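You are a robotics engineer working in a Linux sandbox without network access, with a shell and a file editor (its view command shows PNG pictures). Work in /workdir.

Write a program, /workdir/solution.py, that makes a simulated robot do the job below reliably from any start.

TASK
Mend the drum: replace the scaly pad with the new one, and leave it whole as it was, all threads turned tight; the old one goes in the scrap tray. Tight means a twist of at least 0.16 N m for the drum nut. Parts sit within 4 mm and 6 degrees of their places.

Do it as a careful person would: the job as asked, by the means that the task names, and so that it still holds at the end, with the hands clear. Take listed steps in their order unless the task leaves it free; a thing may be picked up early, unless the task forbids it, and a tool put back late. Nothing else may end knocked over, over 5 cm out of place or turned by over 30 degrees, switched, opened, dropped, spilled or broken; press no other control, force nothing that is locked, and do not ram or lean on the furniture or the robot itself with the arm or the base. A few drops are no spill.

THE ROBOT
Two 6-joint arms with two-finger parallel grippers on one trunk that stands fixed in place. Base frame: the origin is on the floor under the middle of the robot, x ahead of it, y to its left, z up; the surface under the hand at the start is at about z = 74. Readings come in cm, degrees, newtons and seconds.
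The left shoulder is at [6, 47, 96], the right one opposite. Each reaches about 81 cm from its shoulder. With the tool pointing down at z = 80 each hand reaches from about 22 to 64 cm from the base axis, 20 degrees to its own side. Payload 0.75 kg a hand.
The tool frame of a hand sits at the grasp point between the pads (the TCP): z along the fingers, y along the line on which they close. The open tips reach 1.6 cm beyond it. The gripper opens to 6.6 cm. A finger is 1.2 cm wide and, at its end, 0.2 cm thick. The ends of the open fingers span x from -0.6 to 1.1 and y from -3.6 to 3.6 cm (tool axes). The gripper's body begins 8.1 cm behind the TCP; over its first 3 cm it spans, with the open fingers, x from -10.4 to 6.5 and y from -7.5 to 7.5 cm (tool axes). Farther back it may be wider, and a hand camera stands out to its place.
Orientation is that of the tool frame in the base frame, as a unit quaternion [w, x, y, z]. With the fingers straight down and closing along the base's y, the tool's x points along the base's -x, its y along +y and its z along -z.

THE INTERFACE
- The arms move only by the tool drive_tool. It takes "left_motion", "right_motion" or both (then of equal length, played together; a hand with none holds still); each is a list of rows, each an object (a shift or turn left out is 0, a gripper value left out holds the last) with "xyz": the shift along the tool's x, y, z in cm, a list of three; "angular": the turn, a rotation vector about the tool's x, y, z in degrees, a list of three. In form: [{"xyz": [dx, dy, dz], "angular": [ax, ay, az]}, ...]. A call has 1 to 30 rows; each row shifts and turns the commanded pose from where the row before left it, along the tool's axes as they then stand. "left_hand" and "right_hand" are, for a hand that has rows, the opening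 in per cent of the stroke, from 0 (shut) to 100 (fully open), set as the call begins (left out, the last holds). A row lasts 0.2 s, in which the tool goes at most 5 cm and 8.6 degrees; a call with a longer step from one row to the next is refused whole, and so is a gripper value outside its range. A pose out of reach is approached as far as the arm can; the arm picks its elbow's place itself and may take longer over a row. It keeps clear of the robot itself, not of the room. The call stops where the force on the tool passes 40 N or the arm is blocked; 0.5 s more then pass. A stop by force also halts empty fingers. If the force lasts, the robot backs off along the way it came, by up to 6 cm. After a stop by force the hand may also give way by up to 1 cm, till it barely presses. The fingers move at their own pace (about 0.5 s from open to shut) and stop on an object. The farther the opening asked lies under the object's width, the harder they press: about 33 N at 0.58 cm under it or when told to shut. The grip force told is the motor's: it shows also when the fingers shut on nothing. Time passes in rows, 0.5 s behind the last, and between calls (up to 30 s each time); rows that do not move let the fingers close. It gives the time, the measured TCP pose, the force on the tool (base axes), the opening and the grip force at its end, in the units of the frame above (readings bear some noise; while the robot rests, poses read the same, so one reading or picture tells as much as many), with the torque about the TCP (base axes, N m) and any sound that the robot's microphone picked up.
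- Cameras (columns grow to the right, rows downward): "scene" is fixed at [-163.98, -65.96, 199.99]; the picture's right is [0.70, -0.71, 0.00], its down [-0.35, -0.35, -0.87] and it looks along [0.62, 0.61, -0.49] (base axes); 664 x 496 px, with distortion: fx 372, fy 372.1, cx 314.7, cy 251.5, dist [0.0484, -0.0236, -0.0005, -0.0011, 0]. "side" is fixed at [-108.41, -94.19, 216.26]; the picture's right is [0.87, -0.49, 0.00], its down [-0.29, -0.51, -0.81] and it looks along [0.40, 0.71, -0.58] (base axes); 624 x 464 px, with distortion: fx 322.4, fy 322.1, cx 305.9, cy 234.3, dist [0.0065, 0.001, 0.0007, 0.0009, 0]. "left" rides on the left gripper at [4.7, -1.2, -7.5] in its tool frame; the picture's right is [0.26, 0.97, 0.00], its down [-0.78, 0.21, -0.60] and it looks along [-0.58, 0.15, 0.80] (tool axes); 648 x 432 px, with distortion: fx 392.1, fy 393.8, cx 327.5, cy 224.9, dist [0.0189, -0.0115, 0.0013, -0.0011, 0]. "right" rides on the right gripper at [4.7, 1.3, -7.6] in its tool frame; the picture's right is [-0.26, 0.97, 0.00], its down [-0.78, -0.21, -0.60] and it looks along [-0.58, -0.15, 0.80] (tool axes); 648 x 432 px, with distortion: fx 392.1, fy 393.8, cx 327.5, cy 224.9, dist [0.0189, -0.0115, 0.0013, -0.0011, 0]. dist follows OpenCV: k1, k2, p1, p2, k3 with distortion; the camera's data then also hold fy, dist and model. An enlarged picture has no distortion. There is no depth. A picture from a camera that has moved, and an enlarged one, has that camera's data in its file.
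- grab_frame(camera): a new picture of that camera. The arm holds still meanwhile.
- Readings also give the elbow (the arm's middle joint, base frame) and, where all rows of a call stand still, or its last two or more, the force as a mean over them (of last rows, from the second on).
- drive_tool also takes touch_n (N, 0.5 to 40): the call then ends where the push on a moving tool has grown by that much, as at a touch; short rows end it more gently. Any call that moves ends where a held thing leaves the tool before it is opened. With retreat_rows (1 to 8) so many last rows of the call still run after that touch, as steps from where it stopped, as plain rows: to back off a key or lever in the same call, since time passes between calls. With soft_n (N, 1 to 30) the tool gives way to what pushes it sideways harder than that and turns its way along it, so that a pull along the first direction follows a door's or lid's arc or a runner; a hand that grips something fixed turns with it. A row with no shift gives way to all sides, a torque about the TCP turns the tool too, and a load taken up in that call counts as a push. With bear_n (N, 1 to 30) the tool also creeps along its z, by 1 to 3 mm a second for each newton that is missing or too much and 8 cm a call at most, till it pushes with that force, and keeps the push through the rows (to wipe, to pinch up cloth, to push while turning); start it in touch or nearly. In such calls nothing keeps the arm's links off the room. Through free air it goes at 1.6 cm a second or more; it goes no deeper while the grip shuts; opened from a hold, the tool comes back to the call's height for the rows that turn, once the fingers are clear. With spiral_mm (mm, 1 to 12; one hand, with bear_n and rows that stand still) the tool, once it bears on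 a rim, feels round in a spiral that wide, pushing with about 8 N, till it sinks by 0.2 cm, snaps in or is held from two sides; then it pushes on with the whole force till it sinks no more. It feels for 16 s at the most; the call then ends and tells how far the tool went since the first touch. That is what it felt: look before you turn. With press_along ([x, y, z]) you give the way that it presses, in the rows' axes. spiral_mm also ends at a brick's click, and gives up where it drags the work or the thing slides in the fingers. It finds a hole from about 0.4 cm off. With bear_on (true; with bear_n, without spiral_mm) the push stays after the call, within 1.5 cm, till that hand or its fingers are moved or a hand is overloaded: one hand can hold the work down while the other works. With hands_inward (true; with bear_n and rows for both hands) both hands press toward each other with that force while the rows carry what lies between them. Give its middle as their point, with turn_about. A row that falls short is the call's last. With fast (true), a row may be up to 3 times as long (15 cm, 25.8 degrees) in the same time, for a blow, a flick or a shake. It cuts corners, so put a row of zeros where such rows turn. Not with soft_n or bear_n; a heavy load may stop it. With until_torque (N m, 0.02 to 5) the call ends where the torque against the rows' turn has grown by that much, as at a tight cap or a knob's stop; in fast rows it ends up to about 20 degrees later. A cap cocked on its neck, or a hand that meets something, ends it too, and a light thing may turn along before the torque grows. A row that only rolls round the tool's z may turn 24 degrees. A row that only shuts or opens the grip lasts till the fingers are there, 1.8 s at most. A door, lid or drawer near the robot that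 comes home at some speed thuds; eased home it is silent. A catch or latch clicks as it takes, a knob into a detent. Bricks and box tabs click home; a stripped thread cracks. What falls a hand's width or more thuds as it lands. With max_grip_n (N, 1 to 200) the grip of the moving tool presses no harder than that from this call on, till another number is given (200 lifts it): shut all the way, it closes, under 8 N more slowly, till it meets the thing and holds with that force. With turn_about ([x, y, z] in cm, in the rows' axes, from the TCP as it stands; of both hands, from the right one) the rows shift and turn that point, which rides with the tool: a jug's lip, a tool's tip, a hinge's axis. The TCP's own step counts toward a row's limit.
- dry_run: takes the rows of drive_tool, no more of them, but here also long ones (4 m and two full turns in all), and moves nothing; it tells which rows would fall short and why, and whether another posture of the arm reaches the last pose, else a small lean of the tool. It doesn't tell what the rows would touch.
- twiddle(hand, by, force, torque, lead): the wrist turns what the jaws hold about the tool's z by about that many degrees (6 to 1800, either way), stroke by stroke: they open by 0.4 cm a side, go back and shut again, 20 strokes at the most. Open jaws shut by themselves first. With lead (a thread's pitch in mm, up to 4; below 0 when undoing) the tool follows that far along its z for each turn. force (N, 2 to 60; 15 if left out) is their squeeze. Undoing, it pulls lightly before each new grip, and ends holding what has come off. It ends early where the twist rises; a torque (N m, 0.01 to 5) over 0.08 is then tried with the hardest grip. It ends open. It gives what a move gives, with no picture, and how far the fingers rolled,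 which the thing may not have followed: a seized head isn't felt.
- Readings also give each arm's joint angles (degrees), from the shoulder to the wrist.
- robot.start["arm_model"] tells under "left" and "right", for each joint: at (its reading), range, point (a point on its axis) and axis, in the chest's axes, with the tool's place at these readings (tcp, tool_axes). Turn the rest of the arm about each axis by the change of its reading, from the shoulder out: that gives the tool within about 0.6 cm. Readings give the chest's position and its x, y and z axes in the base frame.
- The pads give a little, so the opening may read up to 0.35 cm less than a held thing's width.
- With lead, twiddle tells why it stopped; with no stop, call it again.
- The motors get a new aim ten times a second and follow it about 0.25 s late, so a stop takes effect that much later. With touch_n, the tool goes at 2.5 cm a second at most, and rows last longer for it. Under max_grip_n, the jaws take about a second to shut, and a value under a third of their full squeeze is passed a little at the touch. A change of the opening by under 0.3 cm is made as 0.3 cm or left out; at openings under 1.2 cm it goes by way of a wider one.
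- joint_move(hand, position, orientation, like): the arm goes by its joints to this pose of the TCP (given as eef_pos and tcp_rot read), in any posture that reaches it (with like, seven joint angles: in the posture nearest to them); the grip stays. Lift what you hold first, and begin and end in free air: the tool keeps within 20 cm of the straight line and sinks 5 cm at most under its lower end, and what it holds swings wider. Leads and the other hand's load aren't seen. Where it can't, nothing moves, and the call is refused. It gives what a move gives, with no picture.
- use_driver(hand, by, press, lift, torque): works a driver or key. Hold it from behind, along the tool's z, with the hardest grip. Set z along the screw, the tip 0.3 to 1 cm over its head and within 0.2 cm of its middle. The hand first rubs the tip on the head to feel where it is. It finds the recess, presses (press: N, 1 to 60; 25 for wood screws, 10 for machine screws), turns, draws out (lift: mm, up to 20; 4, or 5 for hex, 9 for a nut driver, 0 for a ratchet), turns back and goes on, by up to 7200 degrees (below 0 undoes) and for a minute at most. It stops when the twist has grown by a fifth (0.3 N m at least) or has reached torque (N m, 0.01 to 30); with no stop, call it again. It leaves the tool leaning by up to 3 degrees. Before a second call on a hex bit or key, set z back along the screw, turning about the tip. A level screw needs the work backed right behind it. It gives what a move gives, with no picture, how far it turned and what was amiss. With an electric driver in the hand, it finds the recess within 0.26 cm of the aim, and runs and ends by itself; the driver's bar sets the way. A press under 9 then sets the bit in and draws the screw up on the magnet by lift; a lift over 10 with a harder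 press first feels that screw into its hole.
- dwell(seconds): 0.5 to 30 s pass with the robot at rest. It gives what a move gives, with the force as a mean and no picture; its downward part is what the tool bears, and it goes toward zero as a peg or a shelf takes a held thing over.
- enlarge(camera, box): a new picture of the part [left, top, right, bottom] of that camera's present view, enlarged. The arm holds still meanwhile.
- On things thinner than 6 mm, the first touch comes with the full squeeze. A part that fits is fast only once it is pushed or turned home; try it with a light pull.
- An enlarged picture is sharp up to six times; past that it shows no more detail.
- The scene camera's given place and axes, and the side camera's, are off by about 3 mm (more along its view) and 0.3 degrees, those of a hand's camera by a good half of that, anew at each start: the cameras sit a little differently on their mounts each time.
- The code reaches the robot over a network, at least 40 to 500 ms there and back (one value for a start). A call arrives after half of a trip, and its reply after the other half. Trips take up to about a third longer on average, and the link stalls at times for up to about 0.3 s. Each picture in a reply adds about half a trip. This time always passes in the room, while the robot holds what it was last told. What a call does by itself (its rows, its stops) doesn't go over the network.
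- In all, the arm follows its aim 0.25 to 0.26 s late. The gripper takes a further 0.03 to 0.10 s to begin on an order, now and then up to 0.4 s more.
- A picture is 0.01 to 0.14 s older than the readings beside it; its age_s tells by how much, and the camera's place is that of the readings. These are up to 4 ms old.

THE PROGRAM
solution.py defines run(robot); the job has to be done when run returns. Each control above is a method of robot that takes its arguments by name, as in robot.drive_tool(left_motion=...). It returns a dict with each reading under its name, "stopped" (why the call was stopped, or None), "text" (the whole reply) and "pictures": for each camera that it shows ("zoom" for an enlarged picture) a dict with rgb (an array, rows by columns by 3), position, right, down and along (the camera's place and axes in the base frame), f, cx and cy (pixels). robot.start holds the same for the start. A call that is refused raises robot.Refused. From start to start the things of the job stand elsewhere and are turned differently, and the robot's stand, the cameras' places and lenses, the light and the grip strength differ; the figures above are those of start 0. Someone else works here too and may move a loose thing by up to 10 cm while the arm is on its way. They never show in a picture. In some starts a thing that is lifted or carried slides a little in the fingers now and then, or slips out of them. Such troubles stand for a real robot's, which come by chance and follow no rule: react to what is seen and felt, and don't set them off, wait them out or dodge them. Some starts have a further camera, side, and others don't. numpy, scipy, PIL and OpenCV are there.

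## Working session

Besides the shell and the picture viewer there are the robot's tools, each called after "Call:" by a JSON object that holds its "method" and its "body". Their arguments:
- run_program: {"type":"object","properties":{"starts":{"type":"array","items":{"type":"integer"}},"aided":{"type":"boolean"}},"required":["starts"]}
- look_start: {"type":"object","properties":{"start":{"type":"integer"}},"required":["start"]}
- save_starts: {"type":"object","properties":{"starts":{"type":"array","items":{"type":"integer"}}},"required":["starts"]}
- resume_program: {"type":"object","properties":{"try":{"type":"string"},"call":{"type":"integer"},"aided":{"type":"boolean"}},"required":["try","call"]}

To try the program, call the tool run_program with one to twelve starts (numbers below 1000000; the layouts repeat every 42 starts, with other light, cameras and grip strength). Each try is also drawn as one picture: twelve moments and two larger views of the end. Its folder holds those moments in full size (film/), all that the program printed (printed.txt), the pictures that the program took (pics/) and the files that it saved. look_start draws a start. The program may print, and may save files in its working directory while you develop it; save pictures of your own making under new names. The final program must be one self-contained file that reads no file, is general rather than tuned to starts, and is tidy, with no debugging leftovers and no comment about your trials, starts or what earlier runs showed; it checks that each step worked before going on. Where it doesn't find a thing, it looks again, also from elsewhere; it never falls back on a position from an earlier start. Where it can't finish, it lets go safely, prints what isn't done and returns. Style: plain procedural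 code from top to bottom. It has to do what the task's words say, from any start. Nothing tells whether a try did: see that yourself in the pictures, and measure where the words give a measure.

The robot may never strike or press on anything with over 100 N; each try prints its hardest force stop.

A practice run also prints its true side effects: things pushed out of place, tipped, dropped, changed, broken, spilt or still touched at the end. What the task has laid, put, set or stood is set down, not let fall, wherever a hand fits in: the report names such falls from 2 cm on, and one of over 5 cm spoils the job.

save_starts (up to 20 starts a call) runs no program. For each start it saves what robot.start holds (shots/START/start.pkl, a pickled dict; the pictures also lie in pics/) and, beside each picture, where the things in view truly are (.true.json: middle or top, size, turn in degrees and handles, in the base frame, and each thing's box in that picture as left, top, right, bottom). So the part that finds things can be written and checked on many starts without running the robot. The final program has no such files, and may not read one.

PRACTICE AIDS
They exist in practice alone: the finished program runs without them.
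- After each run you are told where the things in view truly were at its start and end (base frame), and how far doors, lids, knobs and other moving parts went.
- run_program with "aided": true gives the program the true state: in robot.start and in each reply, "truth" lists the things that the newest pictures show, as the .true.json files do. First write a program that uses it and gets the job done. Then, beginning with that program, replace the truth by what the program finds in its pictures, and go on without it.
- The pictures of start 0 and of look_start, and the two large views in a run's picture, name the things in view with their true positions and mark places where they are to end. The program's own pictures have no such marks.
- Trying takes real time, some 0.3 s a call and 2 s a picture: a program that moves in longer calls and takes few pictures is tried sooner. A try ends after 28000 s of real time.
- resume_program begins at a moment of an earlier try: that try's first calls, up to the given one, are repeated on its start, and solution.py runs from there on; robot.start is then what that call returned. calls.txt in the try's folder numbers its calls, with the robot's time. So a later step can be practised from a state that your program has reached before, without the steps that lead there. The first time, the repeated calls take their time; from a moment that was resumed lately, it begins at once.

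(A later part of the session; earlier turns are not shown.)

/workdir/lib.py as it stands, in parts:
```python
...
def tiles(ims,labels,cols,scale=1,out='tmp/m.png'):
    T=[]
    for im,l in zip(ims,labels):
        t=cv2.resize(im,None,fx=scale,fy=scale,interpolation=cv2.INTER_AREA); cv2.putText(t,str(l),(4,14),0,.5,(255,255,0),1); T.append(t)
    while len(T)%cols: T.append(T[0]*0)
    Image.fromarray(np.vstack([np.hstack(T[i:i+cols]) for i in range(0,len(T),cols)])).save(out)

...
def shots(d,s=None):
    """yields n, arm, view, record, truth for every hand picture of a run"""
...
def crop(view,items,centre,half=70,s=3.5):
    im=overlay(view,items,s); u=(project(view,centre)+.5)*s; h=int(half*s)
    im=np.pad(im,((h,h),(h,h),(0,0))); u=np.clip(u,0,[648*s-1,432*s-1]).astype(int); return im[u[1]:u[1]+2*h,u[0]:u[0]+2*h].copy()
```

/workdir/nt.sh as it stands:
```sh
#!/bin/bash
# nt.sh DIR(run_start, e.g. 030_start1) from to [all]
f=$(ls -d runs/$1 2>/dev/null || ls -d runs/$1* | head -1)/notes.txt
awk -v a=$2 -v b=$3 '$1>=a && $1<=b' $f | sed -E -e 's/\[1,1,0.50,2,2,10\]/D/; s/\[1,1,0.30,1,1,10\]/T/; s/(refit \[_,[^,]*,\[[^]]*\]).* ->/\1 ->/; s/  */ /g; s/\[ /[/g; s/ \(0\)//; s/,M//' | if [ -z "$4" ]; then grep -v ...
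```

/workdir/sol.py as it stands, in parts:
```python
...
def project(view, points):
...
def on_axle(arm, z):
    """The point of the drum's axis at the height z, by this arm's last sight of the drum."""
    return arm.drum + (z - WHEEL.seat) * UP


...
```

View /workdir/tmp/m.png

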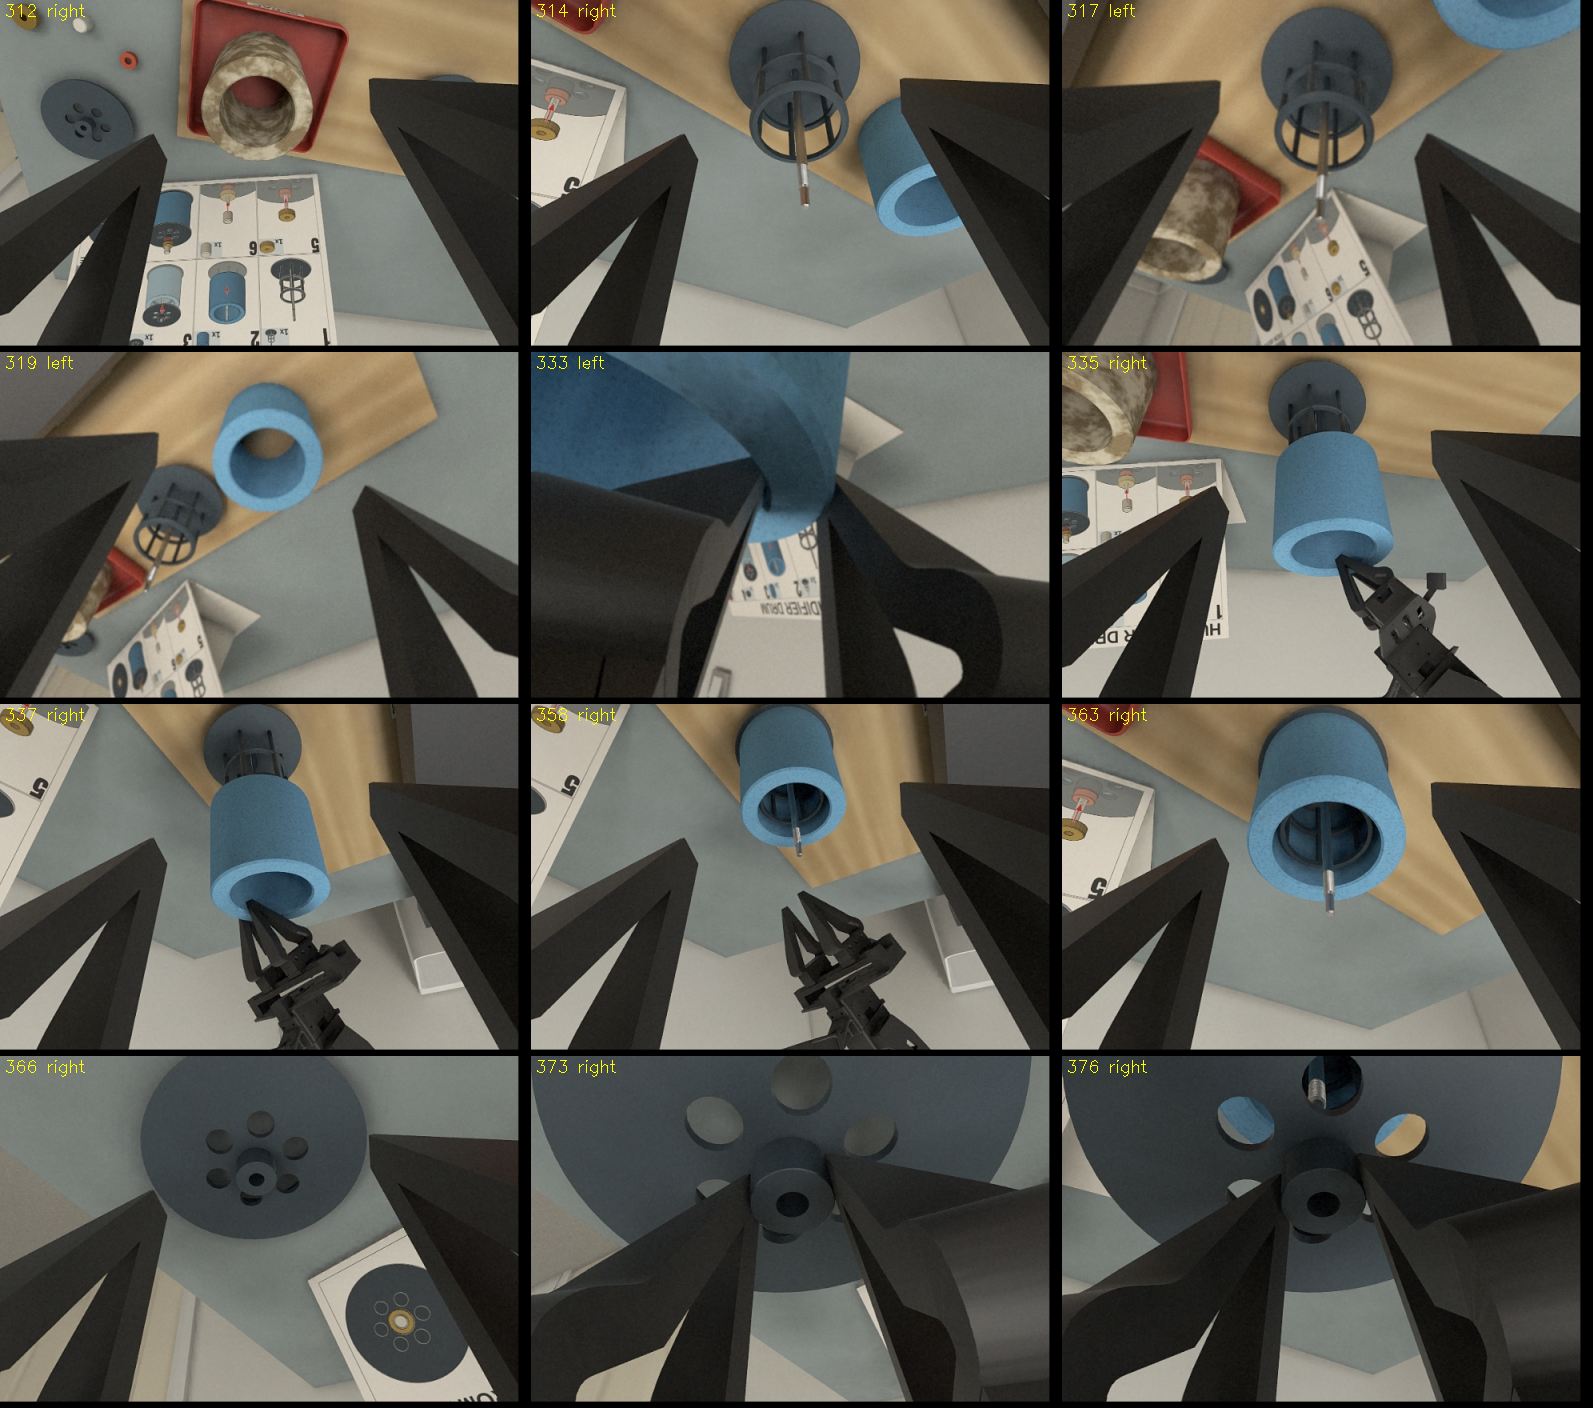

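```bash
cd /workdir; ./nt.sh 030_start1 215 364 | grep "locate\|refit" | cut -c1-150; cat > t.py <<'E'
from lib import *
ims=[];L=[]
for n,arm,v,r,t in shots('runs/030_start1'):
    if n in (314,317,363):
        c=on_axle(arm,92.5); ims.append(crop(v,[],c,45,6)); L.append(n)
        for z in np.arange(89,96.1,1):
            u=(project(v,on_axle(arm,z)+1.3*v.axes[:,0])-project(v,c))*6+270; cv2.putText(ims[-1],'-%d'%z,(int(u[0]),int(u[1])+4),0,.45,(255,255,0),1)
tiles(ims,L,3)
E
python3 t.py
```

```text
 219 320.5 locate [_,end wheel,[36.89 -6.07 88.59],2.50,D,_] -> <[36.89 -5.99 88.61] t[-0.3 -0.1] seen 0.64 sup 0.91> end wheel [36.6, -6.0, 90.0] t0
 239 343.9 refit [_,end wheel,[36.86 -5.95 99.11] -> <[36.81 -6.01 99.09] t[0.1 0.1] seen 0.55 sup 0.90> end wheel [36.5, -5.9, 100.5] t0
 242 350.3 refit [_,end wheel,[49.62 -57.24 78.11] -> <[49.62 -57.24 78.11] t[0. -0.5] seen 0.55 sup 0.92> end wheel [49.6, -57.1, 79.5] t1
 261 372.9 locate [_,scaly pad,[36.86 -6. 77.41],4,D,None] -> None scaly pad [36.5, -6.0, 83.4] t0
 263 374.0 locate [_,scaly pad,[36.86 -6. 77.41],4,D,None] -> None scaly pad [36.5, -6.0, 83.4] t0
 265 375.2 locate [_,scaly pad,[36.86 -6. 77.41],4,D,None] -> None scaly pad [36.5, -6.0, 83.4] t0
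 267 376.2 locate [_,scaly pad,[36.86 -6. 77.41],4,D,None] -> None scaly pad [36.5, -6.0, 83.4] t0
 269 377.5 locate [_,scaly pad,[36.86 -6. 77.41],4,D,None] -> <[36.87 -6.16 77.38] t[-0. 0.] seen 1.00 sup 0.88> scaly pad [36.5, -6.0, 83.4] t0
 312 435.0 locate [_,scaly pad,[36.46 -32.6 75.6 ],4,D,None] -> <[36.27 -33.14 75.56] t[-0.1 0.2] seen 1.00 sup 0.93> scaly pad [36.1, -32.9, 81.6] t0
 314 437.6 refit [_,_,[36.86 -6. 77.41] -> <[36.87 -6.13 77.46] t[-0.2 -0.1] seen 0.94 sup 0.84> 
 317 443.5 refit [_,_,[36.79 -6.11 77.41] -> <[36.9 -6.17 77.45] t[-0.5 0.3] seen 1.00 sup 0.74> 
 319 445.7 locate [_,new pad,[35.39 11.52 75.16],13,D,None] -> <[35.7 11.74 75.19] t[-0.3 0. ] seen 1.00 sup 0.99> new pad [35.4, 11.8, 81.2] t0
 363 507.0 refit [_,_,[36.86 -6. 77.41] -> <[36.85 -6.1 77.47] t[-0.1 -0.2] seen 0.97 sup 0.66> 
```

View /workdir/tmp/m.png

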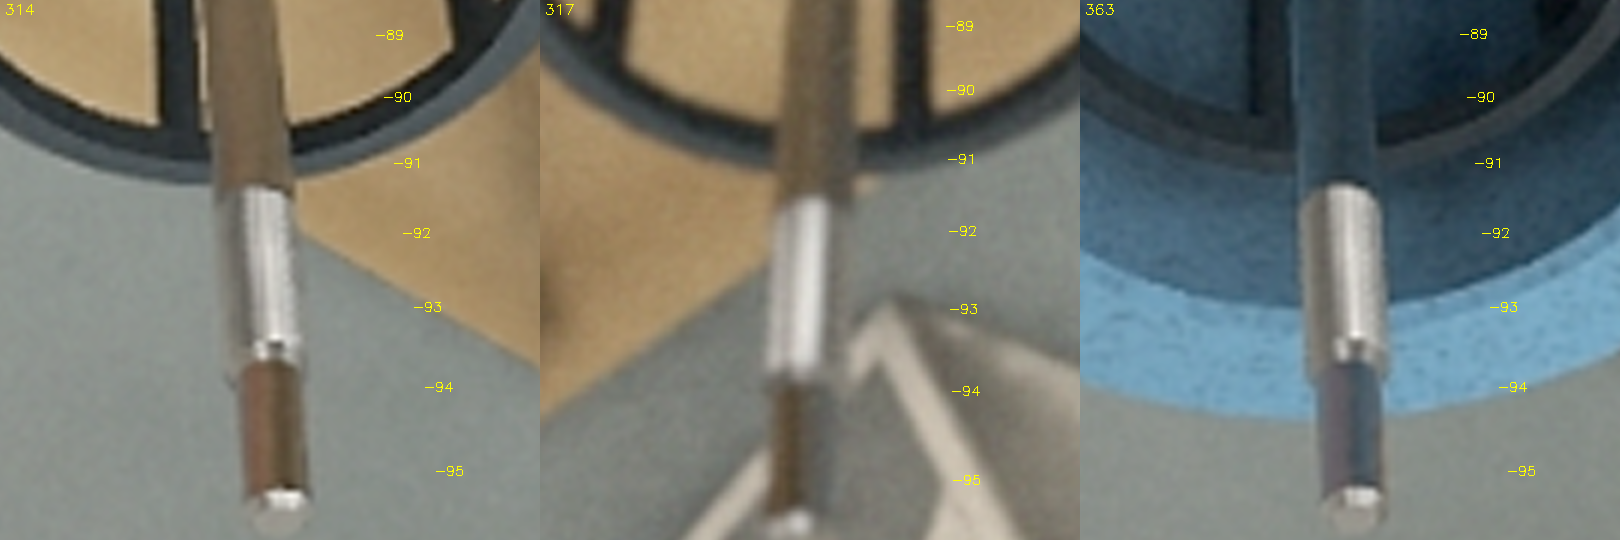

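```bash
cd /workdir; cat > t.py <<'E'
import re,glob
import matplotlib; 
E
for r in 029_start3 030_start0 030_start6 030_start2; do echo $r; awk '/> tighten/{f=1} f&&/ roll /{print} /tighten ->|x tighten/{f=0}' runs/$r/notes.txt | sed -E 's/.*roll \[[a-z]*,(-?[0-9]*)[^]]*\] -> ([TF])[a-z]* \(1\) j5 (-?[0-9]*) twist ([-0-9.]*) load ([-0-9.]*).*/\3:\4/' | tr '\n' ' ' | fold -w 220; echo; done; grep "nut_height ->" runs/030_start{0,2,6}/notes.txt | cut -c1-80
```

```text
029_start3
-150:-0.05 -51:0.08 49:0.07 149:0.07 -149:-0.04 -50:0.05 50:0.06 149:0.05 -149:-0.04 -50:0.06 50:0.05 150:0.09 -149:-0.03 -50:0.04 50:0.08 149:0.05 -149:-0.02 -49:0.07 51:0.07 150:0.09 -149:-0.02 -134:0.03 -119:0.11 -104
:0.09 -89:0.08 -74:0.07 -59:0.07 -44:0.10 -29:0.06 -14:0.10 1:0.14 16:0.10 31:0.07 46:0.09 61:0.11 76:0.09 91:0.06 106:0.11 121:0.09 136:0.08 -149:-0.07 -135:0.09 -120:0.03 -106:0.12 -91:0.10 -75:0.07 -61:0.07 -45:0.07 -
30:0.08 -16:0.06 -1:0.11 14:0.07 29:0.06 44:0.08 60:0.05 75:0.08 90:0.07 104:0.07 120:0.09 135:0.02 -149:-0.03 -134:0.08 -119:0.06 -104:0.07 -89:0.06 -74:0.13 -59:0.10 -44:0.31 -40:0.33 -36:0.35 0:0.06 
030_start0
-149:-0.04 -50:0.07 50:0.09 150:0.05 -149:-0.02 -50:0.04 50:0.07 150:0.08 -149:-0.03 -51:0.07 50:0.10 150:0.07 -149:-0.04 -51:0.07 50:0.05 150:0.07 -150:-0.03 -50:0.09 -35:0.03 -20:0.06 -5:0.09 10:0.04 25:0.08 40:0.11 55
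:0.08 70:0.06 85:0.05 100:0.07 115:0.06 130:0.04 -149:-0.05 -134:0.07 -119:0.06 -104:0.07 -89:0.06 -74:0.08 -59:0.06 -44:0.05 -29:0.02 -14:0.04 1:0.10 16:0.08 31:0.12 46:0.11 61:0.08 76:0.03 90:0.05 106:0.07 121:0.09 136
:0.09 -149:-0.03 -136:0.08 -121:0.08 -106:0.06 -91:0.05 -76:0.09 -61:0.03 -46:0.07 -31:0.07 -16:0.10 -1:0.08 14:0.07 29:0.04 44:0.06 59:0.10 74:0.06 89:0.07 105:0.07 119:0.08 134:0.07 -149:-0.07 -135:0.10 -120:0.07 -105:
0.07 -90:0.05 -76:0.11 -60:0.09 -46:0.24 -42:0.22 -38:0.29 -34:0.31 -30:0.37 -0:0.05 
030_start6
-150:-0.06 -51:0.10 49:0.06 149:0.04 -149:-0.03 -50:0.04 50:0.12 150:0.09 -149:-0.06 -49:0.12 50:0.08 150:0.08 -149:-0.02 -50:0.07 50:0.11 150:0.05 -149:-0.05 -134:0.10 -119:0.08 -104:0.12 -89:0.12 -74:0.10 -59:0.08 -44:
0.05 -30:0.07 -15:0.10 1:0.05 16:0.10 31:0.07 46:0.07 61:0.12 76:0.09 91:0.10 106:0.08 121:0.08 136:0.07 -149:-0.06 -135:0.10 -120:0.12 -105:0.12 -90:0.11 -75:0.11 -60:0.08 -45:0.10 -30:0.15 -15:0.09 0:0.06 15:0.08 30:0.
10 45:0.08 60:0.10 75:0.11 90:0.12 105:0.09 120:0.09 135:0.07 -149:-0.08 -135:0.04 -120:0.09 -105:0.11 -90:0.09 -75:0.10 -61:0.10 -45:0.06 -30:0.11 -15:0.11 -0:0.10 15:0.13 30:0.09 45:0.07 60:0.11 75:0.08 90:0.07 105:0.1
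0 120:0.04 135:0.06 -149:-0.04 -134:0.11 -119:0.09 -104:0.10 -89:0.09 -74:0.12 -59:0.09 -44:0.17 -40:0.24 -36:0.31 -32:0.38 -29:0.37 0:0.05 
030_start2
-150:-0.04 -50:0.04 49:0.05 149:0.09 -149:-0.01 -50:0.06 50:0.08 150:0.07 -150:-0.03 -51:0.07 50:0.07 149:0.07 -150:-0.04 -51:0.06 49:0.05 150:0.04 -149:-0.02 -135:0.04 -120:0.04 -106:0.09 -91:0.04 -76:0.09 -60:0.06 -46:
0.06 -30:0.07 -15:0.10 -0:0.04 15:0.07 30:0.08 45:0.04 60:0.06 74:0.06 89:0.04 105:0.09 119:0.11 135:0.05 -149:-0.01 -134:0.07 -119:0.08 -104:0.07 -89:0.03 -74:0.07 -59:0.04 -44:0.07 -29:0.06 -14:0.06 1:0.07 16:0.07 31:0
.07 46:0.06 61:0.05 76:0.06 91:0.08 106:0.07 121:0.05 136:0.06 -149:-0.02 -134:0.09 -119:0.09 -104:0.02 -89:0.08 -74:0.09 -59:0.04 -44:0.08 -29:0.05 -14:0.06 1:0.07 16:0.06 31:0.04 46:0.06 61:0.03 76:0.03 91:0.08 106:0.0
6 121:0.08 136:0.07 -149:-0.03 -135:0.07 -120:0.06 -105:0.09 -90:0.09 -75:0.08 -60:0.04 -45:0.05 -31:0.22 -27:0.29 -23:0.29 -19:0.30 -15:0.29 -11:0.26 -6:0.03 6:-0.14 10:-0.15 13:-0.21 15:-0.34 18:-0.26 32:0.20  585  960
.2  x roll Lost('a part slipped out of the fingers') 
```

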